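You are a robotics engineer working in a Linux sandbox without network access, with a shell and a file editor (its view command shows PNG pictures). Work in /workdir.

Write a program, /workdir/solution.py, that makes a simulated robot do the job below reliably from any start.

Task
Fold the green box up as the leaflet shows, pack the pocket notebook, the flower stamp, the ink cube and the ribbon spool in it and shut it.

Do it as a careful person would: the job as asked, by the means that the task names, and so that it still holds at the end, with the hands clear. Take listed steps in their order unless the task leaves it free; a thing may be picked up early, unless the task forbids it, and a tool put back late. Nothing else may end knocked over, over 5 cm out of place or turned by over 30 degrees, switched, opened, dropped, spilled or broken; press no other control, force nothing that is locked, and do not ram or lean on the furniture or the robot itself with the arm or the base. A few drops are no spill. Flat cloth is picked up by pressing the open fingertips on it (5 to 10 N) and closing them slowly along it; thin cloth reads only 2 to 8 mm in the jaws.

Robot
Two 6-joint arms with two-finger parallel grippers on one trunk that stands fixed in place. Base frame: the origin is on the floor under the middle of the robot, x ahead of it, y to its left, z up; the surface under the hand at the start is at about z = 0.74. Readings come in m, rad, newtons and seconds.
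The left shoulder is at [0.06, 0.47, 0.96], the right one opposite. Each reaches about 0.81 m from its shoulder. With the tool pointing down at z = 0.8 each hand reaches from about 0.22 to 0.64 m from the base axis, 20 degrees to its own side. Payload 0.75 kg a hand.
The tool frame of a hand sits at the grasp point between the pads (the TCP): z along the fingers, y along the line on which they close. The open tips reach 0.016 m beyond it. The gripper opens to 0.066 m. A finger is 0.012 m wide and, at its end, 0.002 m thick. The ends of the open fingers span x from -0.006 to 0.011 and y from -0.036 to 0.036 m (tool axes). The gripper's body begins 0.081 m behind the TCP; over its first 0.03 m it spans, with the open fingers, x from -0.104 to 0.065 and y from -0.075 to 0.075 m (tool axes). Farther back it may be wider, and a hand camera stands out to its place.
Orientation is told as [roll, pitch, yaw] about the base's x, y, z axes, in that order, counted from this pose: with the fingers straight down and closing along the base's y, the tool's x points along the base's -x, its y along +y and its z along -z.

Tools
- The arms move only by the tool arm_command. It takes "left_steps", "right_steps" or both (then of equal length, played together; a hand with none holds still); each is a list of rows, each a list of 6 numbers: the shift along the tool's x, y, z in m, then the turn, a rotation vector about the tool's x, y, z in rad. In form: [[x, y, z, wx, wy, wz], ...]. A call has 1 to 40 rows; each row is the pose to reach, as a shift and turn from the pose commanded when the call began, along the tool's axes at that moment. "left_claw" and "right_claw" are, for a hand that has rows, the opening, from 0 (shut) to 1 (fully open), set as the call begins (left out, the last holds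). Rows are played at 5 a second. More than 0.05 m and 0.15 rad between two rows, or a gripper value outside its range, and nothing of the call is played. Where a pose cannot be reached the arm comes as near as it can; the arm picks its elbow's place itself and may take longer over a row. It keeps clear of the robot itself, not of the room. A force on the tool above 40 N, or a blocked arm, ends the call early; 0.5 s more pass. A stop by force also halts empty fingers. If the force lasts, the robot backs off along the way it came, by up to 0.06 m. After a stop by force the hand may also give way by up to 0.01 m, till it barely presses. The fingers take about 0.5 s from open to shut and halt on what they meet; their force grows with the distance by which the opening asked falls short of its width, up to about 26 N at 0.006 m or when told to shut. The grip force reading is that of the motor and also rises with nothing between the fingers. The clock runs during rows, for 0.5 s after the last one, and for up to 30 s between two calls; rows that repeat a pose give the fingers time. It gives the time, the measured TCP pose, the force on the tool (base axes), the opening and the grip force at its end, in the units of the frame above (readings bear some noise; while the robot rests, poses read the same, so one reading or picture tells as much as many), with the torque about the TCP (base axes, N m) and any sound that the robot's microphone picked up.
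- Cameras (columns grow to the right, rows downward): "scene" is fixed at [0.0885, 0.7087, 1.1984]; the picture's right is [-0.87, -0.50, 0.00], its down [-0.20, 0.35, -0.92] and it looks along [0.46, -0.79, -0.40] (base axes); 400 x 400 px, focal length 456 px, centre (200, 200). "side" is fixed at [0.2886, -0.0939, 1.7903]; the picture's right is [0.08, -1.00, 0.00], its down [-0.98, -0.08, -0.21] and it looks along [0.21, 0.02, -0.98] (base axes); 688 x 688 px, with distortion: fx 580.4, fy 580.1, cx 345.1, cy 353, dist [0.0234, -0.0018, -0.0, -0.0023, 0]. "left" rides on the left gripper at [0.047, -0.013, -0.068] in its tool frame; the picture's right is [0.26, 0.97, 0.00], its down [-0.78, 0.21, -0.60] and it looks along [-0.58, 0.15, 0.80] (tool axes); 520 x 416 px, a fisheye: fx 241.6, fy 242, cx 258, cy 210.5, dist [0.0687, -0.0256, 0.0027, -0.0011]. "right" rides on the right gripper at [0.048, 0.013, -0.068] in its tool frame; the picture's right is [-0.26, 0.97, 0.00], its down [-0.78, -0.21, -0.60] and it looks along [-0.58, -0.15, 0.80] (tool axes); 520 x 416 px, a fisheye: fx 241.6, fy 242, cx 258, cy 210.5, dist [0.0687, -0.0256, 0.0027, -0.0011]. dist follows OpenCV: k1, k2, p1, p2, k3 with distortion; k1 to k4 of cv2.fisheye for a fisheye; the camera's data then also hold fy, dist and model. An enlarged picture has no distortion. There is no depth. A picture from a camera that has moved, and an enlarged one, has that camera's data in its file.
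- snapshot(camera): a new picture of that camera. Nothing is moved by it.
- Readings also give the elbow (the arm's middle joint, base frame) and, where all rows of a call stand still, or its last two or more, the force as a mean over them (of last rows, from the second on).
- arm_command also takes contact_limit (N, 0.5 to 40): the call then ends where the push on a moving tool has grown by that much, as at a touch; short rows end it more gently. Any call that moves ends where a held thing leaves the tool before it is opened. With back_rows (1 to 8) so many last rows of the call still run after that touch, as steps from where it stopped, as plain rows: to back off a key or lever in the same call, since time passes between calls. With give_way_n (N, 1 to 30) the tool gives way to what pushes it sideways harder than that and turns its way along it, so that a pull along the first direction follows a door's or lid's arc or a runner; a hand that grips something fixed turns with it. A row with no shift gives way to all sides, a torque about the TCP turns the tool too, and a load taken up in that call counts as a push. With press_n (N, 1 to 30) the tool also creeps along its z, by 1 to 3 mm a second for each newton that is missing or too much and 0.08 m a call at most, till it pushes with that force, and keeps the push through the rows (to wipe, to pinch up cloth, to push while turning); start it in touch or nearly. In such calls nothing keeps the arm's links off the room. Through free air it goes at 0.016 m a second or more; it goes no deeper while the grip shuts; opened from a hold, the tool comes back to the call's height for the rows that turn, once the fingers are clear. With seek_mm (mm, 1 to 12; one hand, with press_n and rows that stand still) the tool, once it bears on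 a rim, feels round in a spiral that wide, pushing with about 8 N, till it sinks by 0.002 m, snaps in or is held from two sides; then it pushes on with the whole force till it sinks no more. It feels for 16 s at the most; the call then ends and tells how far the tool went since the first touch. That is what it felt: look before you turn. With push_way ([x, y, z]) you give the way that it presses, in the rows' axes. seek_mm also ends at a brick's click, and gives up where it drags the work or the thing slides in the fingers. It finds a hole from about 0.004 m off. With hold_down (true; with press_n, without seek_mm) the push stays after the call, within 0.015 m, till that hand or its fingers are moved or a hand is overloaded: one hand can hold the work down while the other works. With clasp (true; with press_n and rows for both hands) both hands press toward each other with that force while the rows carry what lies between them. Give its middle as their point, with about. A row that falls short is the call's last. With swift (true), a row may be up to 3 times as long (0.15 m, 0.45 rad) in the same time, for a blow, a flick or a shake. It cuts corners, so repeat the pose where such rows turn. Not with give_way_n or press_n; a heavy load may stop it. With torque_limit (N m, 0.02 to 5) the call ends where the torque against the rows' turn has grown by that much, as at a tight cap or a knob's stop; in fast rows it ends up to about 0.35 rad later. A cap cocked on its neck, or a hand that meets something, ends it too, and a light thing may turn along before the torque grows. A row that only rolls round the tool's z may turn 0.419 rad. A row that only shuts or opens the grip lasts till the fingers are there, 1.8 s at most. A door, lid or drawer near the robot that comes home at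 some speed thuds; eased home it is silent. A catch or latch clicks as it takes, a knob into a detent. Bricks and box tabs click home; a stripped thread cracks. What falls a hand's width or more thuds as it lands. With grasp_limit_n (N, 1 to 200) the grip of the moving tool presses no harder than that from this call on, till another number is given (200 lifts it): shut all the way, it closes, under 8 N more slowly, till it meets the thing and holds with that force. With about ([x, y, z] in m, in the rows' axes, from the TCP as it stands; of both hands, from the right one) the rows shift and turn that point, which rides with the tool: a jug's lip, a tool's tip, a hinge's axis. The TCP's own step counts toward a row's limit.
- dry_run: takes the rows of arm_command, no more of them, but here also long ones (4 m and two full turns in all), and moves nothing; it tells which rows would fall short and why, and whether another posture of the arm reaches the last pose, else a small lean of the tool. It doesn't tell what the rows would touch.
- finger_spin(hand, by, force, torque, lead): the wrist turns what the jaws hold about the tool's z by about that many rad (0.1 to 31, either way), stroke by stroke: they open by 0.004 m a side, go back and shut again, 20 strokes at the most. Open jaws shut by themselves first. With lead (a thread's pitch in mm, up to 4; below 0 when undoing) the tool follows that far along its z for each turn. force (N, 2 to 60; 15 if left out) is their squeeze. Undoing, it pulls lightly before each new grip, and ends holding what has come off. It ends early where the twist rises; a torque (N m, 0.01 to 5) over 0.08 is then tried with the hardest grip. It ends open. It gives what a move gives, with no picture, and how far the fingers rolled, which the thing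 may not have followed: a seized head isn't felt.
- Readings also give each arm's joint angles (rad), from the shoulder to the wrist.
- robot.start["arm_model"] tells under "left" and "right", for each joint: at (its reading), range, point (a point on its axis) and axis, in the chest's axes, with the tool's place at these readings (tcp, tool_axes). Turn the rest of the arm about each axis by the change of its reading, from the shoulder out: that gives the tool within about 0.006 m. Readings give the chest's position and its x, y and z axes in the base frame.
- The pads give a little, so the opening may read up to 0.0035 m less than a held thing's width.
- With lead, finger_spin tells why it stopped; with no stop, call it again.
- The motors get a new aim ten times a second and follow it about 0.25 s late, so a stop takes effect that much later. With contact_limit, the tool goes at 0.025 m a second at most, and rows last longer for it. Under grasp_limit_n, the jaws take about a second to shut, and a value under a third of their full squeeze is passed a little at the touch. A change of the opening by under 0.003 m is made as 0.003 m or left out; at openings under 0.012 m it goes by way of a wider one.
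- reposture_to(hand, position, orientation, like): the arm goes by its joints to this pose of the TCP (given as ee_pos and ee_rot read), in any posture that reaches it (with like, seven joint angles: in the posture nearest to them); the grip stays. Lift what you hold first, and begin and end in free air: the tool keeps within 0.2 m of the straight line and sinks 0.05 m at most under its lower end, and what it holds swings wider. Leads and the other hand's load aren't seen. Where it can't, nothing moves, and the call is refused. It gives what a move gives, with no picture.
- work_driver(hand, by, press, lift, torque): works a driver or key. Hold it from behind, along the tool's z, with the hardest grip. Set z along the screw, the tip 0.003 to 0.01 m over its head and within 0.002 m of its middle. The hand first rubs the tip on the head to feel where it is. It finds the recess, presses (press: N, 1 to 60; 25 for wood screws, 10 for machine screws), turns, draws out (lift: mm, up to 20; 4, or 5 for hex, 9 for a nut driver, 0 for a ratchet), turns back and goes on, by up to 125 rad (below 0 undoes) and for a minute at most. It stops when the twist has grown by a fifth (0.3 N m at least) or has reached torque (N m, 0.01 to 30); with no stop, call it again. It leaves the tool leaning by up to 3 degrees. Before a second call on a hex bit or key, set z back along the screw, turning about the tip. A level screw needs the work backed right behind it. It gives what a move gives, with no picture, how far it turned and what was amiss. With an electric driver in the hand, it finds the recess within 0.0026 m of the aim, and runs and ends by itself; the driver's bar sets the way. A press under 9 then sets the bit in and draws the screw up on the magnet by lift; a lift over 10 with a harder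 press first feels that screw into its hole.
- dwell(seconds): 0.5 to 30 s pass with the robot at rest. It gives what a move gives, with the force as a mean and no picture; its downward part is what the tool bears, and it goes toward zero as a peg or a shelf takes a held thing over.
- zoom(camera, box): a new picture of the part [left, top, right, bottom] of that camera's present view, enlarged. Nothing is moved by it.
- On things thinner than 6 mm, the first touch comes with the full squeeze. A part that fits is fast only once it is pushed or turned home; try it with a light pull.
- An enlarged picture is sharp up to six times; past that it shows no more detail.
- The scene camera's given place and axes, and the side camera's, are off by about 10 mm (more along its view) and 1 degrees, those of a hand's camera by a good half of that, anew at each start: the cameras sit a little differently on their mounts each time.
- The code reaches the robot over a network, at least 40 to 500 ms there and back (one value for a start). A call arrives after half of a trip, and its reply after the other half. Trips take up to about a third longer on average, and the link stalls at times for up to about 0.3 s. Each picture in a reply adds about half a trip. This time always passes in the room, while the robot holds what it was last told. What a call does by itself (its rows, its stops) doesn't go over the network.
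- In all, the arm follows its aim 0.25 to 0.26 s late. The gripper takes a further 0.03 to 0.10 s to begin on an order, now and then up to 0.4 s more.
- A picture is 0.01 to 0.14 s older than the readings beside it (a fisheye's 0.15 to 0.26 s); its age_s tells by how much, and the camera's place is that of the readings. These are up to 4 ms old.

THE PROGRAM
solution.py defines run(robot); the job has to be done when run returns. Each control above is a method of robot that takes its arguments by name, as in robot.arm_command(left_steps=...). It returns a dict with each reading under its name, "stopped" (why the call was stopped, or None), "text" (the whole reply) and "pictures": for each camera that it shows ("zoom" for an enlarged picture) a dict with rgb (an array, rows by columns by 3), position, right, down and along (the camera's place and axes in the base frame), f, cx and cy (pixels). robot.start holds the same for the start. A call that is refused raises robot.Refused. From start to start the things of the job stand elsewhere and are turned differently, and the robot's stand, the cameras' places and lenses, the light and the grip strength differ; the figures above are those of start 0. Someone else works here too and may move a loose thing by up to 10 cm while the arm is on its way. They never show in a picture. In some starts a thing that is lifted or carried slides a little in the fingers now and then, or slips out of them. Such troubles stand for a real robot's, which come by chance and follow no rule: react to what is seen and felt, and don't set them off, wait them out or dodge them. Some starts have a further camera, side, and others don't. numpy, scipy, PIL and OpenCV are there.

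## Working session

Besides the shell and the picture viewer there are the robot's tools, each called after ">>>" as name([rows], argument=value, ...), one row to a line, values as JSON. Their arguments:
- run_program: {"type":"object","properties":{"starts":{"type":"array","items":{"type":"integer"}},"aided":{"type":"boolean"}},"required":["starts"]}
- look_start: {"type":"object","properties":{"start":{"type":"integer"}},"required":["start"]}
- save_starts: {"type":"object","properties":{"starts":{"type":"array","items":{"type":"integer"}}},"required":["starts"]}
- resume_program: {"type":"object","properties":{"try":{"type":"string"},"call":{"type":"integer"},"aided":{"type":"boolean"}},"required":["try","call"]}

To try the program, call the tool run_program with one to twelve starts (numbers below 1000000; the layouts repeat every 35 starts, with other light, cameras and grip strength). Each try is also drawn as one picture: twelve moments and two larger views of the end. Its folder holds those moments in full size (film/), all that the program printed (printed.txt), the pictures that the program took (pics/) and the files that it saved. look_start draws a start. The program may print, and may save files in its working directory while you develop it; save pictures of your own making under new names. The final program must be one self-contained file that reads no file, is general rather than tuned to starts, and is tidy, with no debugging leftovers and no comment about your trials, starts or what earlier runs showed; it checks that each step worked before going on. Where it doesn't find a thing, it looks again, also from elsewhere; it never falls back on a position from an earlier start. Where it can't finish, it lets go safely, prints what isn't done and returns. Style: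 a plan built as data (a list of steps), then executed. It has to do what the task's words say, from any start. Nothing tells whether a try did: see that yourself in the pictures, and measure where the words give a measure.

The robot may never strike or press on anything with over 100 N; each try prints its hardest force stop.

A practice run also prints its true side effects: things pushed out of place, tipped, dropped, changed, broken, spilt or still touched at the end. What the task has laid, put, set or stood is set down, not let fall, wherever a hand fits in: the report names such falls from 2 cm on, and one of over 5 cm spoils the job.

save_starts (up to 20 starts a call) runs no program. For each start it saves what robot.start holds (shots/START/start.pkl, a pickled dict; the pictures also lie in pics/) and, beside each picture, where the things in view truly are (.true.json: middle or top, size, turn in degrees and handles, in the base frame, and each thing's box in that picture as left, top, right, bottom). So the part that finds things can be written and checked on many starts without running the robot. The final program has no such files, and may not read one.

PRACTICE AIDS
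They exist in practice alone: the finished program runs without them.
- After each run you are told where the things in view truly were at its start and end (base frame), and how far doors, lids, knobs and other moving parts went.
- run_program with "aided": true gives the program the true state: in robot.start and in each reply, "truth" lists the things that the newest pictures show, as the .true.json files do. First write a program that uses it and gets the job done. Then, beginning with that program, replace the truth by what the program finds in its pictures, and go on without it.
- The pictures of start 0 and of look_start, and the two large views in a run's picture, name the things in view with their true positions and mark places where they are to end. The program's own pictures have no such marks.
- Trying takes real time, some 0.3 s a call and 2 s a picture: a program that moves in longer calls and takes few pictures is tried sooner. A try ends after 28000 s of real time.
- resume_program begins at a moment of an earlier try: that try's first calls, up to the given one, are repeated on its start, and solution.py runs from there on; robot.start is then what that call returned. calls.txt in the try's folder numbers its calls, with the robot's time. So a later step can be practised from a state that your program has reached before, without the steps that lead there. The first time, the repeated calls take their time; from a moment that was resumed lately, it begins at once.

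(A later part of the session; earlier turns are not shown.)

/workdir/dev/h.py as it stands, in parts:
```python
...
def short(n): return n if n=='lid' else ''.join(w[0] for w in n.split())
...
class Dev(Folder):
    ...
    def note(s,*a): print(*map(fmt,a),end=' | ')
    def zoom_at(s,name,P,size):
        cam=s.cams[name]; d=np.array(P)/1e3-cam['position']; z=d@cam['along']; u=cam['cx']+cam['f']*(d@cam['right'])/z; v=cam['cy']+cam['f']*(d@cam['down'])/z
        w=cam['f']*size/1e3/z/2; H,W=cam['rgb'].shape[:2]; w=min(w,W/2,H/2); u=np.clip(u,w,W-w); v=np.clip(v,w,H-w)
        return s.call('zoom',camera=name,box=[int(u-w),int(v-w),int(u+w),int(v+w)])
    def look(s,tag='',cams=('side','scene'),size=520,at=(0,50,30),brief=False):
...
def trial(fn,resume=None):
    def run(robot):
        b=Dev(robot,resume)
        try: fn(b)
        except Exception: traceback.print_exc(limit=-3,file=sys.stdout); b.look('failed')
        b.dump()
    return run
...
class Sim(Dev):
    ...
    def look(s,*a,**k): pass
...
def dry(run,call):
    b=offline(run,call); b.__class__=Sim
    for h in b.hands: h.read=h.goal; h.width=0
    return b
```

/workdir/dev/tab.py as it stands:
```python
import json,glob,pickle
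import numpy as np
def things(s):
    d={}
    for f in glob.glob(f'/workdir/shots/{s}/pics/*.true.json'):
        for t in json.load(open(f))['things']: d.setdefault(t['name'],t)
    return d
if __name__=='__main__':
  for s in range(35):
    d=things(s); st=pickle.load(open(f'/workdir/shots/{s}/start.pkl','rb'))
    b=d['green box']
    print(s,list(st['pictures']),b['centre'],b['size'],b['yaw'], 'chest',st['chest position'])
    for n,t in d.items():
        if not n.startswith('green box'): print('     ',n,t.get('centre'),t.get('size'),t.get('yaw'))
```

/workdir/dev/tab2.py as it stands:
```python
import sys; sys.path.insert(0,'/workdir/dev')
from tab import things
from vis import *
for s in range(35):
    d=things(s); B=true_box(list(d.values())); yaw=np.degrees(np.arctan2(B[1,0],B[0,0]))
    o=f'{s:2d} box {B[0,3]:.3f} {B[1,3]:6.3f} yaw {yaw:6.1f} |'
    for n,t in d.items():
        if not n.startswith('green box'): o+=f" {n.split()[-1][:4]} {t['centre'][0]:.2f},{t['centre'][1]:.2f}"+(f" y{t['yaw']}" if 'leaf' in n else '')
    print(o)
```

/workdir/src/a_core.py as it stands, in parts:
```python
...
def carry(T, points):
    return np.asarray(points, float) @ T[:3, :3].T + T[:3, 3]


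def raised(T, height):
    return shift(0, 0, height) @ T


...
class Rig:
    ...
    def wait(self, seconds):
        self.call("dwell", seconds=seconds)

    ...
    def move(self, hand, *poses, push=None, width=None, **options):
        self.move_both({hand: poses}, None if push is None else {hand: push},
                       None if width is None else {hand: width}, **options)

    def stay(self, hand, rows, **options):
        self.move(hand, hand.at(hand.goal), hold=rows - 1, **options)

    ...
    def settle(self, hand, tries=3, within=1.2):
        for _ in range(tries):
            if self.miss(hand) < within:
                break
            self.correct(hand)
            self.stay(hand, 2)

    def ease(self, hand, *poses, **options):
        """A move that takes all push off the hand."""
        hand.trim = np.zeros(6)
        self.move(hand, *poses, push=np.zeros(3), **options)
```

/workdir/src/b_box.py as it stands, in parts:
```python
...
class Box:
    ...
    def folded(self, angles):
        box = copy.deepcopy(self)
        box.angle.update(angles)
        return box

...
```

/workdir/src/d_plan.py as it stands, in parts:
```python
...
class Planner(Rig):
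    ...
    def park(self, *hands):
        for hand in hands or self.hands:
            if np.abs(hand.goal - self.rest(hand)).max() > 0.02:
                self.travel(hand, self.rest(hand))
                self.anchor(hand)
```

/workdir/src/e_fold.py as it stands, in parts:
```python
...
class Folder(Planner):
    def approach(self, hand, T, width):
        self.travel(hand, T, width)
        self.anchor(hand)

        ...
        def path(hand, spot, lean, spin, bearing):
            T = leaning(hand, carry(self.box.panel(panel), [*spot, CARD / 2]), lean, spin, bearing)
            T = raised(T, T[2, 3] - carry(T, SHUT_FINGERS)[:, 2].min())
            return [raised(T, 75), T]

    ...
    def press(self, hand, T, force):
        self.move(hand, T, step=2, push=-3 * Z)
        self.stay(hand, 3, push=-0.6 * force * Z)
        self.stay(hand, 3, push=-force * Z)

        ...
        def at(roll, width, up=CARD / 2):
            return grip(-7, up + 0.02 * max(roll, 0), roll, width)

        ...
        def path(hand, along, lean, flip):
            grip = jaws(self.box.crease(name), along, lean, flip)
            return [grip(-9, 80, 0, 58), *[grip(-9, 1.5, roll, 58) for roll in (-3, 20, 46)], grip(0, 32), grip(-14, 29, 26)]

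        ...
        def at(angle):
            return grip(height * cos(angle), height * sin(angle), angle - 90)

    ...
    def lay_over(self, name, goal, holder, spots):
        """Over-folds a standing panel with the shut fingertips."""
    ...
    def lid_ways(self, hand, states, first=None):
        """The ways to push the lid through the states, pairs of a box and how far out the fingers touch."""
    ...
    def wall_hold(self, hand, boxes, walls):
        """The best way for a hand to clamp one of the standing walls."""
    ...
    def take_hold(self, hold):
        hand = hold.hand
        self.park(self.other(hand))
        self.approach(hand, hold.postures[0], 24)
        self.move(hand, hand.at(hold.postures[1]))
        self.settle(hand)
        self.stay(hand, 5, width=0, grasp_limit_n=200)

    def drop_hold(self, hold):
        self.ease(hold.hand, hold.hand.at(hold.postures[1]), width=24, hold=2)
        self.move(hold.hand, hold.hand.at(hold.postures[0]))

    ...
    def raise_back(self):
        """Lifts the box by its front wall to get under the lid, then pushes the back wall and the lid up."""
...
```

>>> resume_program(try="075_start0", call=680, aided=true)

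```text
start 0: the program ran to its end; ended at 1228 s after 47 calls; force stops 0; side effects: kit box lid is still touched; picture: runs/076_start0/film.png
truly, at the start (base frame, m): green box middle [0.487, -0.109, 0.741], turned -1.0 degrees; pocket notebook middle [0.627, 0.297, 0.748], turned -35.0 degrees; green box inside top [0.487, -0.107, 0.743], turned -1.0 degrees; flower stamp middle [0.43, 0.277, 0.75], turned 10.0 degrees; ink cube middle [0.37, -0.438, 0.75], turned -88.0 degrees; ribbon spool middle [0.558, -0.429, 0.749], turned -169.0 degrees; green box left front ear middle [0.376, -0.215, 0.741], turned to -0.0 degrees (shut 90.0, open 0.0); green box left side middle [0.377, -0.108, 0.741], turned to 0.0 degrees (shut 90.0, open 0.0); green box front wall middle [0.486, -0.214, 0.741], turned to -0.0 degrees (shut 90.0, open 0.0); green box wall top middle [0.486, -0.241, 0.741], turned to -0.0 degrees (shut 90.0, open 0.0); green box inner wall middle [0.485, -0.268, 0.741], turned to 0.0 degrees (shut 90.0, open 0.0); green box left lid wing middle [0.39, 0.101, 0.741], turned to 0.0 degrees (shut 90.0, open 0.0); green box left back ear middle [0.379, -0.003, 0.741], turned to 0.0 degrees (shut 90.0, open 0.0); green box back wall middle [0.489, -0.004, 0.741], turned to -0.0 degrees (shut 90.0, open 0.0); green box right front ear middle [0.596, -0.218, 0.741], turned to -0.0 degrees (shut 90.0, open 0.0); green box lid middle [0.49, 0.096, 0.741], turned to 0.0 degrees (shut 90.0, open 0.0)
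truly, at the end (base frame, m): green box middle [0.448, -0.166, 0.741], turned -1.0 degrees; pocket notebook middle [0.627, 0.297, 0.748], turned -35.0 degrees; green box inside top [0.448, -0.164, 0.743], turned -1.0 degrees; flower stamp middle [0.43, 0.277, 0.75], turned 10.0 degrees; ink cube middle [0.37, -0.438, 0.75], turned -88.0 degrees; ribbon spool middle [0.558, -0.429, 0.749], turned -169.0 degrees; green box lid middle [0.448, -0.159, 0.786], turned to 94.6 degrees (shut 90.0, open 0.0); green box back wall middle [0.449, -0.083, 0.765], turned to 87.4 degrees (shut 90.0, open 0.0); green box left back ear middle [0.389, -0.086, 0.765], turned to 89.4 degrees (shut 90.0, open 0.0); green box left lid wing middle [0.366, -0.16, 0.768], turned to 89.2 degrees (shut 90.0, open 0.0); green box right lid wing middle [0.531, -0.163, 0.768], turned to 87.7 degrees (shut 90.0, open 0.0); green box left side middle [0.361, -0.164, 0.765], turned to 89.7 degrees (shut 90.0, open 0.0); green box right side middle [0.534, -0.168, 0.765], turned to 89.7 degrees (shut 90.0, open 0.0); green box lid flap middle [0.447, -0.236, 0.764], turned to 85.7 degrees (shut 90.0, open 0.0); green box wall top middle [0.446, -0.244, 0.789], turned to 75.1 degrees (shut 90.0, open 0.0); green box inner wall middle [0.446, -0.241, 0.767], turned to 103.7 degrees (shut 90.0, open 0.0)
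truly, parts that move: green box left front ear turns from 90 (shut) to 0 (open) degrees: -0 at the start, -0 to -0 on the way, -0 at the end; green box left side turns from 90 (shut) to 0 (open) degrees: 0 at the start, 0 to 89.7 on the way, 89.7 at the end; green box front wall turns from 90 (shut) to 0 (open) degrees: -0 at the start, -0 to 89.6 on the way, 89.6 at the end; green box wall top turns from 90 (shut) to 0 (open) degrees: -0 at the start, -0 to 75.2 on the way, 75.1 at the end; green box inner wall turns from 90 (shut) to 0 (open) degrees: 0 at the start, 0 to 103.7 on the way, 103.7 at the end; green box left lid wing turns from 90 (shut) to 0 (open) degrees: 0 at the start, 0 to 89.4 on the way, 89.2 at the end; green box left back ear turns from 90 (shut) to 0 (open) degrees: 0 at the start, 0 to 92.2 on the way, 89.4 at the end; green box back wall turns from 90 (shut) to 0 (open) degrees: -0 at the start, -0 to 90.5 on the way, 87.4 at the end
[-0.  19.1 62. ]
down 55 lid=92.8 bw=87.8 lbe=89.4 llw=89.2 rlw=87.7 lf=87.0
up lid=92.8 bw=87.8 lbe=89.4 rlw=87.7 llw=89.2 lf=87.0
down 52.5 lid=94.0 bw=87.4 lbe=89.4 rlw=87.7 llw=89.2 lf=85.7
up lid=94.0 bw=87.4 lbe=89.4 rlw=87.7 llw=89.2 lf=85.7
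down 50.5 lid=94.9 bw=87.6 lbe=89.5 rlw=87.8 llw=89.2 lf=85.7
up lid=94.0 bw=87.4 lbe=89.4 rlw=87.7 llw=89.2 lf=85.7
down 48.5 lid=95.0 bw=87.4 lbe=89.4 rlw=87.8 llw=89.2 lf=85.7
up lid=94.6 bw=87.4 lbe=89.4 llw=89.2 rlw=87.7 lf=85.7
```

```bash
cd /workdir; cat > /tmp/close.py <<'E'
def show(b,tag):
    b.truth={}; b.zoom_at('side',carry(b.box.place,[0,0,30]),300); b.zoom_at('scene',carry(b.box.place,[0,0,30]),300)
    print(tag,b.n,b.truth.get('green box',{}).get('centre'),' '.join(f"{short(k[10:])}={t['now']:.1f}" for k,t in b.truth.items() if 'now' in t and short(k[10:]) in('lid','bw','lf','llw','rlw','lbe','rbe')))
def close(b,end=48):
    L,R=b.hands
    b.box.angle.update({'back wall':43,'lid':2})
    hand,holder=L,R; wall,lid=43,2
    folds = [(wall - 12, lid), (wall, lid), ((wall + 90) / 2, lid + 5), (90, lid + 10), (90, 30),(90, end)]
    states = [(b.box.folded({"back wall": wall, "lid": lid}), 115) for wall, lid in folds]
    hold = b.wall_hold(holder, [states[-1][0]], ["left side", "right side"])
    way = b.lid_ways(hand, states); b.note(hold,way)
    sweep = hand.at(way.postures)
    b.take_hold(hold); b.stay(holder, 2, push=-6 * Z); b.approach(hand, sweep[0], 0); b.move(hand, *sweep[1:]); b.settle(hand); show(b,"half")
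    b.drop_hold(hold); b.box.angle.update(states[-1][0].angle); b.park(holder); show(b,'free')
    top=sweep[-1][2,3]-741.4
    for z in (90,72,65,58,52):
        b.move(hand,raised(sweep[-1],z-top),step=5); b.settle(hand); show(b,z)
    b.press(hand,raised(sweep[-1],49-top),10); b.wait(10); show(b,'pressed')
    b.ease(hand,raised(sweep[-1],65-top),step=2); b.wait(5); show(b,'up')
    b.move(hand,sweep[-1]); b.wait(20); show(b,'later')
E
cat > solution.py <<'E'
import sys
sys.path.insert(0,'/workdir/dev')
from h import *
exec(open('/tmp/close.py').read())
def go(b):
    b.lay_over("lid flap",96,"lid",[(x,y) for x in (-30,0,30) for y in (15,40,65)])
    b.park(); b.raise_back(); b.park(); b.look('done'); close(b)
run=trial(go,(73,570))
if __name__=='__main__':
    b=dry(73,570); go(b)
E
python3 solution.py | head -3
```

```text
pair l 0.94 {'along': 0, 'lean': 10, 'spin': 225} r 0.92 {'spot': (-30, 15), 'lean': 20, 'spin': 135, 'bearing': 0} 28.1 | lag 0.0 | lag 0.0 | lag 0.0 | lag 0.0 | r 0.72 {'along': 50, 'lean': 30, 'flip': 0} l 1.00 {'along': 0, 'lean': 40, 'swing': 0, 'spin': 0} | r -0.24 {'along': 40, 'lean': 40, 'flip': 1} l 1.00 {'along': 0, 'lean': 48, 'swing': 0, 'spin': 0} | half 574 None 
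free 576 None 
90 578 None 
```

>>> resume_program(try="073_start0", call=570, aided=true)

```text
start 0: the program ran to its end; ended at 1238 s after 132 calls; force stops 0; side effects: kit box lid is still touched; picture: runs/077_start0/film.png
truly, at the start (base frame, m): green box middle [0.487, -0.109, 0.741], turned -1.0 degrees; pocket notebook middle [0.627, 0.297, 0.748], turned -35.0 degrees; green box inside top [0.487, -0.107, 0.743], turned -1.0 degrees; flower stamp middle [0.43, 0.277, 0.75], turned 10.0 degrees; ink cube middle [0.37, -0.438, 0.75], turned -88.0 degrees; ribbon spool middle [0.558, -0.429, 0.749], turned -169.0 degrees; green box left front ear middle [0.376, -0.215, 0.741], turned to -0.0 degrees (shut 90.0, open 0.0); green box left side middle [0.377, -0.108, 0.741], turned to 0.0 degrees (shut 90.0, open 0.0); green box front wall middle [0.486, -0.214, 0.741], turned to -0.0 degrees (shut 90.0, open 0.0); green box wall top middle [0.486, -0.241, 0.741], turned to -0.0 degrees (shut 90.0, open 0.0); green box inner wall middle [0.485, -0.268, 0.741], turned to 0.0 degrees (shut 90.0, open 0.0); green box left lid wing middle [0.39, 0.101, 0.741], turned to 0.0 degrees (shut 90.0, open 0.0); green box left back ear middle [0.379, -0.003, 0.741], turned to 0.0 degrees (shut 90.0, open 0.0); green box back wall middle [0.489, -0.004, 0.741], turned to -0.0 degrees (shut 90.0, open 0.0); green box right front ear middle [0.596, -0.218, 0.741], turned to -0.0 degrees (shut 90.0, open 0.0); green box lid middle [0.49, 0.096, 0.741], turned to 0.0 degrees (shut 90.0, open 0.0)
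truly, at the end (base frame, m): green box middle [0.452, -0.143, 0.741], turned 0.0 degrees; pocket notebook middle [0.627, 0.297, 0.748], turned -35.0 degrees; green box inside top [0.452, -0.142, 0.743], turned 0.0 degrees; flower stamp middle [0.43, 0.277, 0.75], turned 10.0 degrees; ink cube middle [0.37, -0.438, 0.75], turned -88.0 degrees; ribbon spool middle [0.558, -0.429, 0.749], turned -169.0 degrees; green box lid middle [0.452, -0.09, 0.846], turned to 58.8 degrees (shut 90.0, open 0.0); green box lid flap middle [0.452, -0.15, 0.894], turned to 96.2 degrees (shut 90.0, open 0.0); green box right lid wing middle [0.535, -0.106, 0.838], turned to 86.3 degrees (shut 90.0, open 0.0); green box left lid wing middle [0.369, -0.107, 0.838], turned to 89.3 degrees (shut 90.0, open 0.0); green box back wall middle [0.451, -0.053, 0.763], turned to 68.0 degrees (shut 90.0, open 0.0); green box right back ear middle [0.512, -0.064, 0.765], turned to 88.0 degrees (shut 90.0, open 0.0); green box left back ear middle [0.391, -0.065, 0.765], turned to 88.0 degrees (shut 90.0, open 0.0); green box right side middle [0.539, -0.143, 0.765], turned to 89.6 degrees (shut 90.0, open 0.0); green box left side middle [0.365, -0.144, 0.765], turned to 89.4 degrees (shut 90.0, open 0.0); green box wall top middle [0.453, -0.222, 0.789], turned to 76.7 degrees (shut 90.0, open 0.0)
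truly, parts that move: green box left front ear turns from 90 (shut) to 0 (open) degrees: -0 at the start, -0 to -0 on the way, -0 at the end; green box left side turns from 90 (shut) to 0 (open) degrees: 0 at the start, 0 to 89.5 on the way, 89.4 at the end; green box front wall turns from 90 (shut) to 0 (open) degrees: -0 at the start, -0 to 90.5 on the way, 89.6 at the end; green box wall top turns from 90 (shut) to 0 (open) degrees: -0 at the start, -0 to 79.3 on the way, 76.7 at the end; green box inner wall turns from 90 (shut) to 0 (open) degrees: 0 at the start, 0 to 102.2 on the way, 102.1 at the end; green box left lid wing turns from 90 (shut) to 0 (open) degrees: 0 at the start, 0 to 150.2 on the way, 89.3 at the end; green box left back ear turns from 90 (shut) to 0 (open) degrees: 0 at the start, 0 to 90 on the way, 88 at the end; green box back wall turns from 90 (shut) to 0 (open) degrees: -0 at the start, -1.3 to 90.5 on the way, 68 at the end
pair l 0.94 {'along': 0, 'lean': 10, 'spin': 225} r 0.92 {'spot': (-30, 15), 'lean': 20, 'spin': 135, 'bearing': 0} 28.1 | lag 5.9 | lag 3.2 | lag 4.3 | lag 4.2 | 
 [591] held, miss 1.1 [ 450.3 -100.3] 1.5 tilt 0 lf=163 lbe=84 llw=90 rlw=86 rbe=84 ls=89 rs=89 iw=100

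 [599] lid flap [450.3 -99.8] 1.5 tilt 0 lf=96 lbe=84 llw=90 rbe=84 rlw=86 ls=89 rs=89 wt=79
r 0.72 {'along': 50, 'lean': 30, 'flip': 0} l 1.00 {'along': 0, 'lean': 40, 'swing': 0, 'spin': 0} | 
 [610] lifted [ 450.6 -103. ] 1.2 tilt 1 wt=78 iw=102 fw=90 ls=89 rs=89 lbe=84 rbe=84 llw=90 rfe=90
 [617] [ 450.3 -105.6] fw=90 lid=10
 [620] [ 450.7 -105.8] lid=14
 [623] [ 451.3 -106.2] lid=15
 [626] [ 451.3 -106.1] lbe=87 lid=13
 [629] [ 451.3 -106.2] lbe=88 lid=12
 [632] [ 451.4 -106. ] bw=90 lbe=90 lid=11

 [638] back up [ 451.6 -105.5] 0.3 tilt 0 lf=96 wt=77 ls=89 iw=102 fw=90 llw=90 rlw=86 lbe=88 rs=89

 [644] done [ 451.6 -105.5] 0.3 tilt 0 
r -0.26 {'along': 40, 'lean': 40, 'flip': 1} l 1.00 {'along': 0, 'lean': 48, 'swing': 0, 'spin': 0} | half 660 [0.451, -0.109, 0.741] lid=46.7 lf=96.4 rlw=86.3 llw=89.4 bw=90.5 rbe=90.0
free 666 [0.447, -0.123, 0.741] lid=41.2 lf=96.4 rlw=86.3 llw=89.4 bw=90.5 rbe=90.0 lbe=90.0
90 672 [0.45, -0.126, 0.741] lid=58.3 rlw=87.4 lf=96.4 bw=90.5 llw=89.4 rbe=90.0 lbe=90.0
72 675 [0.45, -0.126, 0.741] lid=69.8 bw=90.5 rlw=87.5 rbe=90.0 llw=89.4 lf=96.4 lbe=90.0
65 681 [0.452, -0.128, 0.741] lid=74.5 bw=90.2 rlw=87.6 rbe=89.7 lbe=89.7 llw=89.4 lf=96.5
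58 685 [0.452, -0.128, 0.741] lid=81.9 bw=90.3 rbe=89.8 lbe=89.8 rlw=87.6 llw=89.4 lf=96.5
52 688 [0.452, -0.126, 0.741] lid=88.4 bw=90.4 rbe=89.9 lbe=89.9 rlw=87.7 llw=89.3 lf=96.4
pressed 694 [0.452, -0.126, 0.741] lid=92.1 bw=90.5 rbe=89.9 lbe=89.9 rlw=87.8 llw=89.3 lf=96.4
up 698 [0.452, -0.127, 0.741] lid=81.0 bw=86.1 rlw=87.6 rbe=89.3 lbe=89.3 llw=89.3 lf=96.2
later 702 [0.452, -0.143, 0.741] lid=58.8 lf=96.2 rlw=86.3 llw=89.3 bw=68.0 rbe=88.0 lbe=88.0
```

```bash
cd /workdir; python3 dev/tab2.py; cat dev/vis.py dev/fing.py dev/cal2.py dev/cal4.py
```

```text
 0 box 0.487 -0.109 yaw   -0.8 | note 0.63,0.30 stam 0.43,0.28 cube 0.37,-0.44 spoo 0.56,-0.43
 1 box 0.408 -0.031 yaw   30.6 | note 0.57,0.26 stam 0.51,0.41 cube 0.26,-0.43 spoo 0.28,-0.31
 2 box 0.414 -0.011 yaw -152.9 | note 0.52,0.35 stam 0.31,0.42 cube 0.57,-0.36 spoo 0.34,-0.25
 3 box 0.462 -0.072 yaw   11.6 | note 0.43,0.45 stam 0.41,0.31 cube 0.36,-0.30 spoo 0.52,-0.43
 4 box 0.376  0.078 yaw  -24.7 | note 0.37,0.53 stam 0.27,0.38 cube 0.44,-0.26 spoo 0.52,-0.40
 5 box 0.379 -0.008 yaw    0.3 | note 0.55,0.34 stam 0.40,0.36 cube 0.56,-0.30 spoo 0.67,-0.30
 6 box 0.373  0.016 yaw    7.1 | note 0.55,0.44 stam 0.57,0.28 cube 0.41,-0.25 spoo 0.28,-0.33
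 7 box 0.462 -0.037 yaw   -3.6 | note 0.28,0.38 stam 0.30,0.28 cube 0.40,-0.50 spoo 0.44,-0.43
 8 box 0.386 -0.045 yaw   20.5 | note 0.44,0.30 stam 0.52,0.42 cube 0.50,-0.25 spoo 0.41,-0.45
 9 box 0.423 -0.082 yaw   28.5 | note 0.44,0.39 stam 0.48,0.26 cube 0.41,-0.34 spoo 0.32,-0.37
10 box 0.456  0.056 yaw  169.6 | note 0.28,0.15 stam 0.45,0.36 cube 0.60,-0.30 spoo 0.29,-0.30
11 box 0.361 -0.136 yaw    2.4 | note 0.47,0.22 stam 0.39,0.24 cube 0.45,-0.46 spoo 0.54,-0.39
12 box 0.324  0.016 yaw   27.4 | note 0.33,0.41 stam 0.43,0.27 cube 0.47,-0.25 spoo 0.35,-0.25
13 box 0.363  0.111 yaw   21.7 | note 0.61,0.39 stam 0.46,0.33 cube 0.47,-0.20 spoo 0.46,-0.36
14 box 0.312 -0.069 yaw -174.0 | note 0.44,0.24 stam 0.57,0.36 cube 0.45,-0.39 spoo 0.36,-0.46
15 box 0.481  0.023 yaw  -14.7 | note 0.45,0.42 stam 0.37,0.27 cube 0.45,-0.38 spoo 0.61,-0.30
16 box 0.422 -0.018 yaw  -30.0 | note 0.36,0.28 stam 0.52,0.36 cube 0.47,-0.47 spoo 0.37,-0.32
17 box 0.366  0.009 yaw -156.1 | note 0.38,0.29 stam 0.28,0.30 cube 0.56,-0.36 spoo 0.33,-0.45
18 box 0.416 -0.033 yaw -162.0 | note 0.67,0.28 stam 0.36,0.26 cube 0.28,-0.28 spoo 0.66,-0.44
19 box 0.286 -0.124 yaw    2.3 | note 0.33,0.37 stam 0.43,0.23 cube 0.52,-0.31 spoo 0.42,-0.37
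20 box 0.462 -0.135 yaw    8.6 | note 0.45,0.28 stam 0.53,0.38 cube 0.51,-0.42 spoo 0.69,-0.49
21 box 0.364 -0.060 yaw  -16.8 | note 0.43,0.34 stam 0.43,0.46 cube 0.42,-0.31 spoo 0.58,-0.39
22 box 0.337 -0.133 yaw   29.1 | note 0.37,0.32 stam 0.29,0.20 cube 0.26,-0.35 spoo 0.43,-0.37
23 box 0.460  0.202 yaw  166.2 | note 0.34,0.55 stam 0.26,0.33 cube 0.34,-0.35 spoo 0.34,-0.23
24 box 0.284  0.220 yaw -158.4 | note 0.27,0.48 stam 0.38,0.46 cube 0.28,-0.14 spoo 0.37,-0.24
25 box 0.421  0.032 yaw   17.4 | note 0.58,0.40 stam 0.57,0.23 cube 0.60,-0.47 spoo 0.44,-0.34
26 box 0.435  0.084 yaw  -25.0 | note 0.30,0.48 stam 0.44,0.46 cube 0.43,-0.28 spoo 0.36,-0.24
27 box 0.402 -0.125 yaw  -18.9 | note 0.30,0.14 stam 0.36,0.32 cube 0.40,-0.39 spoo 0.48,-0.40
28 box 0.443 -0.070 yaw   -9.3 | note 0.25,0.38 stam 0.23,0.24 cube 0.23,-0.43 spoo 0.32,-0.37
29 box 0.406 -0.152 yaw   39.1 | note 0.47,0.16 stam 0.40,0.36 cube 0.32,-0.35 spoo 0.40,-0.41
30 box 0.400 -0.056 yaw   42.3 | note 0.30,0.38 stam 0.47,0.30 cube 0.54,-0.38 spoo 0.44,-0.31
31 box 0.421 -0.150 yaw    8.4 | note 0.44,0.25 stam 0.52,0.35 cube 0.33,-0.44 spoo 0.44,-0.40
32 box 0.410  0.154 yaw  -10.8 | note 0.60,0.55 stam 0.69,0.30 cube 0.43,-0.32 spoo 0.43,-0.14
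33 box 0.436 -0.004 yaw   24.8 | note 0.53,0.31 stam 0.42,0.42 cube 0.33,-0.41 spoo 0.39,-0.30
34 box 0.331  0.099 yaw -138.1 | note 0.29,0.37 stam 0.42,0.33 cube 0.29,-0.33 spoo 0.56,-0.21 leaf 0.65,0.17 y-76.0
import numpy as np, cv2
from lib import *
from scipy.ndimage import map_coordinates
HALF=[(0,-180),(30,-180),(32,-182.8),(63,-182.8),(65,-180),(80.7,-180),(83.5,-135.2),(83.5,-128.6),(88,-128.6),(88,-90),(86.5,-81.6),(86.5,-78.3),(89.8,-78.3),(89.8,-137.8),(121.3,-137.8),(131.8,-118),(131.8,-78.3),(133.5,-78.3),(133.5,78.3),(131.8,78.3),(131.8,113),(121.3,132.5),(89.8,132.5),(89.8,78.3),(86.5,78.3),(86.5,128.6),(82.1,128.6),(82.1,135),(89.5,136.7),(97.3,141.5),(105.4,150.2),(113.5,163),(121.3,178),(121.3,260),(82.6,275.3),(82.6,281.7),(77,281.7),(65.7,320.5),(0,320.5)]
OUT=np.array(HALF[1:-1]+[(-x,y) for x,y in HALF[-2:0:-1]])/1e3
def cam_pose(c): return pose(c['position'],Rot.from_matrix(np.stack([c['right'],c['down'],c['along']],1)).as_matrix())
def project(c,P,T=None):
    T=cam_pose(c) if T is None else T
    d=(P-T[:3,3])@T[:3,:3]; m=c.get('model'); k=c.get('dist')
    if m=='fisheye':
        r=np.hypot(d[...,0],d[...,1])+1e-12; t=np.minimum(np.arctan2(r,d[...,2]),1.5); t2=t*t
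        s=t*(1+t2*(k[0]+t2*(k[1]+t2*(k[2]+t2*k[3]))))/r; x,y=d[...,0]*s,d[...,1]*s
    else:
        z=np.maximum(d[...,2],1e-3); x,y=d[...,0]/z,d[...,1]/z
        if k is not None:
            r2=np.minimum(x*x+y*y,2); g=1+r2*(k[0]+r2*(k[1]+r2*k[4]))
            x,y=x*g+2*k[2]*x*y+k[3]*(r2+2*x*x),y*g+k[2]*(r2+2*y*y)+2*k[3]*x*y
    return np.stack([c['cx']+c['f']*x-.5,c['cy']+c.get('fy',c['f'])*y-.5],-1)
def edge_points(poly,step=0.005,minlen=0.008):
    P=[];N=[]
    for a,b in zip(poly,np.roll(poly,-1,0)):
        L=np.linalg.norm(b-a)
        if L<minlen: continue
        n=max(1,int((L-0.004)/step)); t=(b-a)/L
        for s in (np.arange(n)+.5)/n*(L-0.004)+0.002: P.append(a+s*t); N.append([t[1],-t[0]])
    return np.array(P),np.array(N)
EP,EN=edge_points(OUT)
keep=~((np.abs(np.abs(EP[:,0])-0.088)<0.003)&(np.abs(EP[:,1])<0.129)); EP,EN=EP[keep],EN[keep]
EP=np.c_[EP,np.full(len(EP),0.0)]; EN=np.c_[EN,np.zeros(len(EN))]
def feats(c):
    if 'green' not in c:
        im=c['rgb'].astype(np.float32); s=im.sum(-1)
        bright=s>np.percentile(s,60); k=np.median(im[...,1][bright]/(im[...,0][bright]+1))
        k=np.clip(k,0.8,1.2)
        g=im[...,1]-k*im[...,0]; c['green']=cv2.GaussianBlur(g,(0,0),0.6); c['lum']=cv2.GaussianBlur(s/3,(0,0),0.6)
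        c['mask']=cv2.GaussianBlur(g/(s/3+20),(0,0),1.0)>0.2
    return c
def samp(im,uv): return map_coordinates(im,[uv[...,1],uv[...,0]],order=1,mode='nearest')
def measure(c,T,P,N,rng):
    feats(c); uv=project(c,P,T); tan=project(c,P+1e-3*np.cross([0,0,1],N),T)-uv; n=np.stack([tan[:,1],-tan[:,0]],1); n/=np.linalg.norm(n,axis=1,keepdims=True)+1e-12
    n*=np.sign(((project(c,P+1e-3*N,T)-uv)*n).sum(1))[:,None]
    s=np.arange(-rng-4,rng+4.01,0.5); q=uv[:,None]+s[None,:,None]*n[:,None]
    g=samp(c['green'],q); l=samp(c['lum'],q); m=samp(c['mask'].astype(np.float32),q)
    k=6; ins,out=g[:,:-2*k-4],g[:,2*k+4:]; mid=s[k+2:-k-2]
    H,W=c['green'].shape
    valid=(m[:,2:-2*k-2]>0.9)&(m[:,2*k+2:-2]<0.1)&(l[:,2*k+4:]>1.15*l[:,:-2*k-4])
    drop=g[:,k:-k-4]-g[:,k+4:-k]
    score=np.where(valid,drop*(1-0.5*np.abs(mid)/rng),-1); j=score.argmax(1); i=np.arange(len(P)); ok=score[i,j]>3
    w=g[i[:,None],j[:,None]+np.arange(2*k+5)]; hi,lo=w[:,1:4].mean(1),w[:,-4:-1].mean(1)
    frac=np.clip((w[:,4:-4]-lo[:,None])/(hi-lo+1e-6)[:,None],-.2,1.2)
    off=mid[j]+(frac.sum(1)-frac.shape[1]/2)*0.5
    tgt=uv+off[:,None]*n; ok&=(tgt[:,0]>4)&(tgt[:,0]<W-5)&(tgt[:,1]>4)&(tgt[:,1]<H-5)
    return ok,tgt,n
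def nudge(T,x): return T@pose(x[:3],rv(x[3:]))
def fit_cam(c,B,T=None,ranges=(30,30,20,12,6,3,3)):
    T=cam_pose(c) if T is None else T; P=EP@B[:3,:3].T+B[:3,3]; N=EN@B[:3,:3].T
    for rng in ranges:
        ok,tgt,n=measure(c,T,P,N,rng); x=np.zeros(6)
        f=lambda x:((project(c,P[ok],nudge(T,x))-tgt[ok])*n[ok]).sum(1)
        for it in range(5):
            r=f(x); J=np.stack([(f(x+1e-5*e)-r)/1e-5 for e in np.eye(6)],1); sg=max(rng/4/(1+it*.5),0.5); w=1/(1+(r/sg)**2)
            Hs=J.T@(J*w[:,None]); x-=np.linalg.solve(Hs+np.diag([1/0.01**2]*3+[1/0.05**2]*3)*sg**2*(rng>5),J.T@(w*r))
        T=nudge(T,x); r=f(x)
    inl=np.abs(r)<1
    return T,dict(n=int(inl.sum()),tot=int(ok.sum()),rms=float(np.sqrt((r[inl]**2).mean())),H=Hs,P=P[ok][inl],tgt=tgt[ok][inl],nrm=n[ok][inl],idx=np.nonzero(ok)[0][inl],r=r[inl])
def draw(c,T,B,scale=1):
    im=np.ascontiguousarray(c['rgb'][:,:,::-1]); im=cv2.resize(im,None,fx=scale,fy=scale,interpolation=cv2.INTER_CUBIC)
    for u,v in (project(c,EP@B[:3,:3].T+B[:3,3],T)+.5)*scale-.5:
        if abs(u)<5e3 and abs(v)<5e3: cv2.circle(im,(int(round(u)),int(round(v))),1,(0,0,255),-1)
    return im
def true_box(ts):
    d={t['name']:t for t in ts}; ref={'green box':(0,0),'green box lid':(0,205.3),'green box lid flap':(0,300.9),'green box inner wall':(0,-158.6),'green box wall top':(0,-132),'green box front wall':(0,-105.2),'green box back wall':(0,105.2),'green box left side':(-110.1,0),'green box right side':(110.1,0),'green box left front ear':(-110,-107.4),'green box right front ear':(110,-107.4),'green box left back ear':(-110,104.6),'green box right back ear':(110,104.6),'green box left lid wing':(-100,208.4),'green box right lid wing':(100,208.4)}
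    A=np.array([ref[k] for k in ref if k in d])/1e3; Bp=np.array([d[k]['centre'][:2] for k in ref if k in d])
    a=A-A.mean(0); b=Bp-Bp.mean(0); yaw=np.arctan2((a[:,0]*b[:,1]-a[:,1]*b[:,0]).sum(),(a*b).sum())
    return pose([*(Bp.mean(0)-Rz(yaw)[:2,:2]@A.mean(0)),0.7429],Rz(yaw))
import sys; sys.path.insert(0,'/workdir/dev')
from vis import *
from scipy.optimize import least_squares
# x0,x1,t,a,b,c,d,gap
FP=np.array([-0.00125,0.00832,0.00268,0.34985,0.09504,0.21472,0.39806,0.0])
def finger_points(fp,w):
    x0,x1,t,a,b,c,d,gap=fp; P=[];D=[]; zt=0.016
    for s in (-1,1):
        y=w/2+gap
        for u in np.linspace(.25,.75,5): P.append([x0+u*(x1-x0),s*y,zt]); D.append([s,0,0])
        for L in np.linspace(.002,.05,16): P.append([x0-a*L,s*(y+b*L),zt-L]); D.append([s*a,-b,s])
        for L in np.linspace(.002,.03,12): P.append([x1+c*L,s*(y+t+d*L),zt-L]); D.append([s*c,d,-s])
    return np.array(P),np.array(D,float)
def fmeasure(c,M,fp,w,rng):
    P,D=finger_points(fp,w); uv=project(c,P,M); tan=project(c,P+1e-4*D,M)-uv; n=np.stack([-tan[:,1],tan[:,0]],1); n/=np.linalg.norm(n,axis=1,keepdims=True)
    mid=project(c,P,M).reshape(2,-1,2).mean(1).repeat(len(P)//2,0); n*=np.sign(((uv-mid)*n).sum(1))[:,None]
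    if 'G' not in c: c['G']=cv2.GaussianBlur(c['rgb'][...,1].astype(np.float32),(0,0),0.7)
    s=np.arange(-rng-4,rng+4.01,0.5); g=samp(c['G'],uv[:,None]+s[None,:,None]*n[:,None]); k=6; mid=s[k+2:-k-2]
    ins,out=g[:,2:-2*k-2],g[:,2*k+2:-2]
    score=np.where((ins<60)&(out>1.4*ins+8),(g[:,k+4:-k]-g[:,k:-k-4])/(out+10),-1); j=score.argmax(1); i=np.arange(len(P)); ok=score[i,j]>0.1
    wv=g[i[:,None],j[:,None]+np.arange(2*k+5)]; hi,lo=wv[:,1:4].mean(1),wv[:,-4:-1].mean(1)
    frac=np.clip((wv[:,4:-4]-lo[:,None])/(hi-lo+1e-6)[:,None],-.2,1.2)
    return ok,uv+(mid[j]+(frac.sum(1)-frac.shape[1]/2)*0.5)[:,None]*n,n
SIG=np.array([.0035]*3+[.008]*3)
def fit_mount(c,M0,fp,w):
    x=np.zeros(6); P,_=finger_points(fp,w)
    for rng in (30,25,15,8,4,3):
        ok,tgt,n=fmeasure(c,nudge(M0,x),fp,w,rng); sg=max(rng/5,0.5)
        s=least_squares(lambda x:np.r_[((project(c,P[ok],nudge(M0,x))-tgt[ok])*n[ok]).sum(1)/sg,x/SIG*0.7],x,loss='cauchy',x_scale=SIG); x=s.x
    return x,ok,tgt,n,s.fun[:-6]*sg
if __name__=='__main__':
    V=[]
    for s in range(35):
        st=pickle.load(open(f'shots/{s}/start.pkl','rb'))
        for h in HANDS:
            c=st['pictures'][h]; V.append(dict(c=c,M=inv(read_pose(st,h))@cam_pose(c),w=st[h+'_width'],h=h))
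    print(V[0]['M'],V[2]['M'],V[1]['M'],V[0]['c']['f'],V[2]['c']['f'],V[2]['c']['dist'])
    fp=FP.copy()
    for rnd in range(3):
        for v in V: v['x'],v['ok'],v['tgt'],v['n'],v['r']=fit_mount(v['c'],v['M'],fp,v['w'])
        print('inliers',[int((np.abs(v['r'])<0.7).sum()) for v in V])
        G=[v for v in V if (np.abs(v['r'])<1.0).sum()>45]
        for it in range(6):
            H=np.diag(1/np.array([.01]*3+[.3]*4+[.0002])**2); g=H@(fp-FP); 
            for v in G:
                f=lambda z:((project(v['c'],finger_points(z[:8],v['w'])[0][v['ok']],nudge(v['M'],z[8:]))-v['tgt'][v['ok']])*v['n'][v['ok']]).sum(1)/0.3
                z=np.r_[fp,v['x']]; r=f(z); J=np.stack([(f(z+1e-6*e)-r)/1e-6 for e in np.eye(14)],1); w=1/(1+(r/2)**2)
                A=J.T@(J*w[:,None]); b=J.T@(w*r); A[8:,8:]+=np.diag(1/SIG**2); b[8:]+=v['x']/SIG**2
                K=np.linalg.inv(A[8:,8:]); H+=A[:8,:8]-A[:8,8:]@K@A[8:,:8]; g+=b[:8]-A[:8,8:]@K@b[8:]; v['s']=(K,A,b); v['r']=r*.3
            d=-np.linalg.solve(H,g); fp=fp+d
            for v in G: K,A,b=v['s']; v['x']=v['x']-K@(b[8:]+A[8:,:8]@d)
        X=np.array([v['x'] for v in G]); r=np.concatenate([v['r'] for v in G])
        print(len(G),np.array2string(fp,precision=5,separator=','),'med res',np.median(np.abs(r)),'mean',X.mean(0),'sd',X.std(0))
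    print(V[0]['x'],V[1]['x'])
    ims=[]
    for v in V[:12]:
        im=np.ascontiguousarray(v['c']['rgb'][:,:,::-1])
        for u,w in project(v['c'],finger_points(fp,v['w'])[0],nudge(v['M'],v['x'])): cv2.circle(im,(int(round(u)),int(round(w))),1,(0,0,255),-1)
        ims.append(im)
    from mont import mont; mont(ims,4,480,'dev/m.png')
import sys; sys.path.insert(0,'/workdir/dev')
from vis import *
from scipy.optimize import least_squares
def chain(h,q):
    g=SG[h]; Z=Rz(g*q[0]); F=Z@Ry(q[1]+q[2]); G=F@Rz(g*q[3]); R=G@Ry(q[4])@Rz(g*q[5])
    E=SH[h]+L1*(Z@Ry(q[1]+A1))[:,2]; W=E+L2*F[:,2]
    ax=np.array([[0,0,g],Z[:,1],Z[:,1],g*F[:,2],G[:,1],g*R[:,2]]); pt=np.array([SH[h],SH[h],E,W,W,W])
    return ax,pt,E,W,R
def grav(h,q):
    ax,pt,E,W,R=chain(h,q)
    ms=[(0.79,SH[h]+0.68*(E-SH[h]),1),(0.32,E+0.35*(W-E),2),(0.41,E+0.85*(W-E),3),(0.12,W+0.046*R[:,2],4),(0.6,W+0.10*R[:,2]-0.025*R[:,0],5)]
    return np.array([sum(np.cross(p-pt[j],[0,0,-9.81*m])@ax[j] for m,p,k in ms if k>=j) for j in range(6)])
if __name__=='__main__':
  B,res=pickle.load(open(sys.argv[1]+'/fit.pkl','rb'))
  for h in HANDS:
    D=[d for d in res if d['h']==h]
    for d in D: d['g']=grav(h,d['q'])
    def model(x,d,mode):
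        dq=x[:6].copy()
        if 'g' in mode: dq+=x[12:18]*d['g']
        if 'b' in mode: dq+=x[18:24]*np.tanh(d['g']/0.03)
        if 's' in mode: dq+=x[24:30]*(d['q']-np.mean([e['q'] for e in D],0))
        T=fk(h,d['q']+dq)@inv(fk(h,d['q']))@d['A']
        if 'B' in mode: T=pose(SH[h]+x[30:33],rv(x[33:36]))@pose(-SH[h],np.eye(3))@T
        return nudge(T@d['M'],x[6:12])
    for mode in ('','g','gb','gbs','gbB','gbsB'):
        def f(x):
            o=[]
            for d in D:
                E=inv(d['T'])@model(x,d,mode); o+=[*E[:3,3]*1e3,*log(E[:3,:3])*200]
            return np.r_[o,x*3]
        s=least_squares(f,np.zeros(36)); r=s.fun[:-36].reshape(-1,6)
        print(h,mode,'rms',np.round(r.std(0),2)); 
        if mode in('','gb','gbsB'): print('   off',np.round(np.degrees(s.x[:6]),2),'mount',np.round(s.x[6:9]*1e3,1),np.round(np.degrees(s.x[9:12]),2),'g',np.round(np.degrees(s.x[12:18]),2),'b',np.round(np.degrees(s.x[18:24]),2),'s',s.x[24:30],'B',s.x[30:36])
        if mode=='gb': xs=s.x
    for d in D:
        T=d['T']@inv(nudge(d['M'],xs[6:12])); q=ik(h,T,-1); q0=ik(h,d['A'],-1)
        if q is not None: print(np.round(np.degrees(q-q0),2),np.round(d['g'],2),np.round(d['q'],2))
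import sys; sys.path.insert(0,'/workdir/dev')
from fing import *
run=sys.argv[1]
B,res=pickle.load(open(run+'/fit.pkl','rb')); st,data=pickle.load(open(run+'/cal.pkl','rb')); out={'B':B}
for h in HANDS:
    D=[d for d in res if d['h']==h]; M0=pose(np.mean([d['M'][:3,3] for d in D],0),Rot.from_matrix([d['M'][:3,:3] for d in D]).mean().as_matrix())
    xs=np.array([fit_mount(r['pictures'][h],M0,FP,0.066)[0] for k,r in data if k==h][:8]); print(xs.std(0)); M=nudge(M0,np.median(xs,0))
    print(h,M0.round(5),np.std([d['M'][:3,3] for d in D],0))
    def f(x):
        o=[]
        for d in D:
            T=pose(SH[h]+x[6:9],rv([*x[9:11],0]))@pose(-SH[h],np.eye(3))@fk(h,ik(h,d['A'],-1)+x[:6])@pose(x[11:14],np.eye(3))@M
            E=inv(d['T'])@T; o+=list(np.linalg.cholesky(d['info']['H']/d['info']['n']).T@np.r_[E[:3,3],log(E[:3,:3])])
        return np.r_[o,x]
    s=least_squares(f,np.zeros(14)); x=s.x; print(h,np.sqrt((s.fun[:-14]**2).sum()/len(D)),np.degrees(x[:6]),x[6:])
    out[h]=dict(dq=x[:6],base=pose(SH[h]+x[6:9],rv([*x[9:11],0]))@pose(-SH[h],np.eye(3)),tool=pose(x[11:14],np.eye(3)),M=M)
pickle.dump(out,open('dev/cal0.pkl','wb'))
```

```bash
cd /workdir; ls shots/*/pics/000_side.png | sed 's/shots.//;s/.pics.*//' | sort -n | tr '\n' ' '; python3 - <<'E'
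import cv2,numpy as np,os
ims=[]
for s in range(35):
    f=f'shots/{s}/pics/000_scene.png'; im=cv2.resize(cv2.imread(f),(220,220),interpolation=cv2.INTER_AREA); cv2.putText(im,str(s)+('' if os.path.exists(f.replace('scene','side')) else '*'),(3,16),0,0.6,(0,255,255),2); ims.append(im)
cv2.imwrite('/tmp/m.png',np.vstack([np.hstack(ims[i:i+7]) for i in range(0,35,7)]))
E
```

```text
0 1 2 3 4 5 6 7 8 9 10 11 12 13 14 15 16 17 18 19 20 21 22 23 24 25 26 27 28 29 30 31 32 33 34 
```

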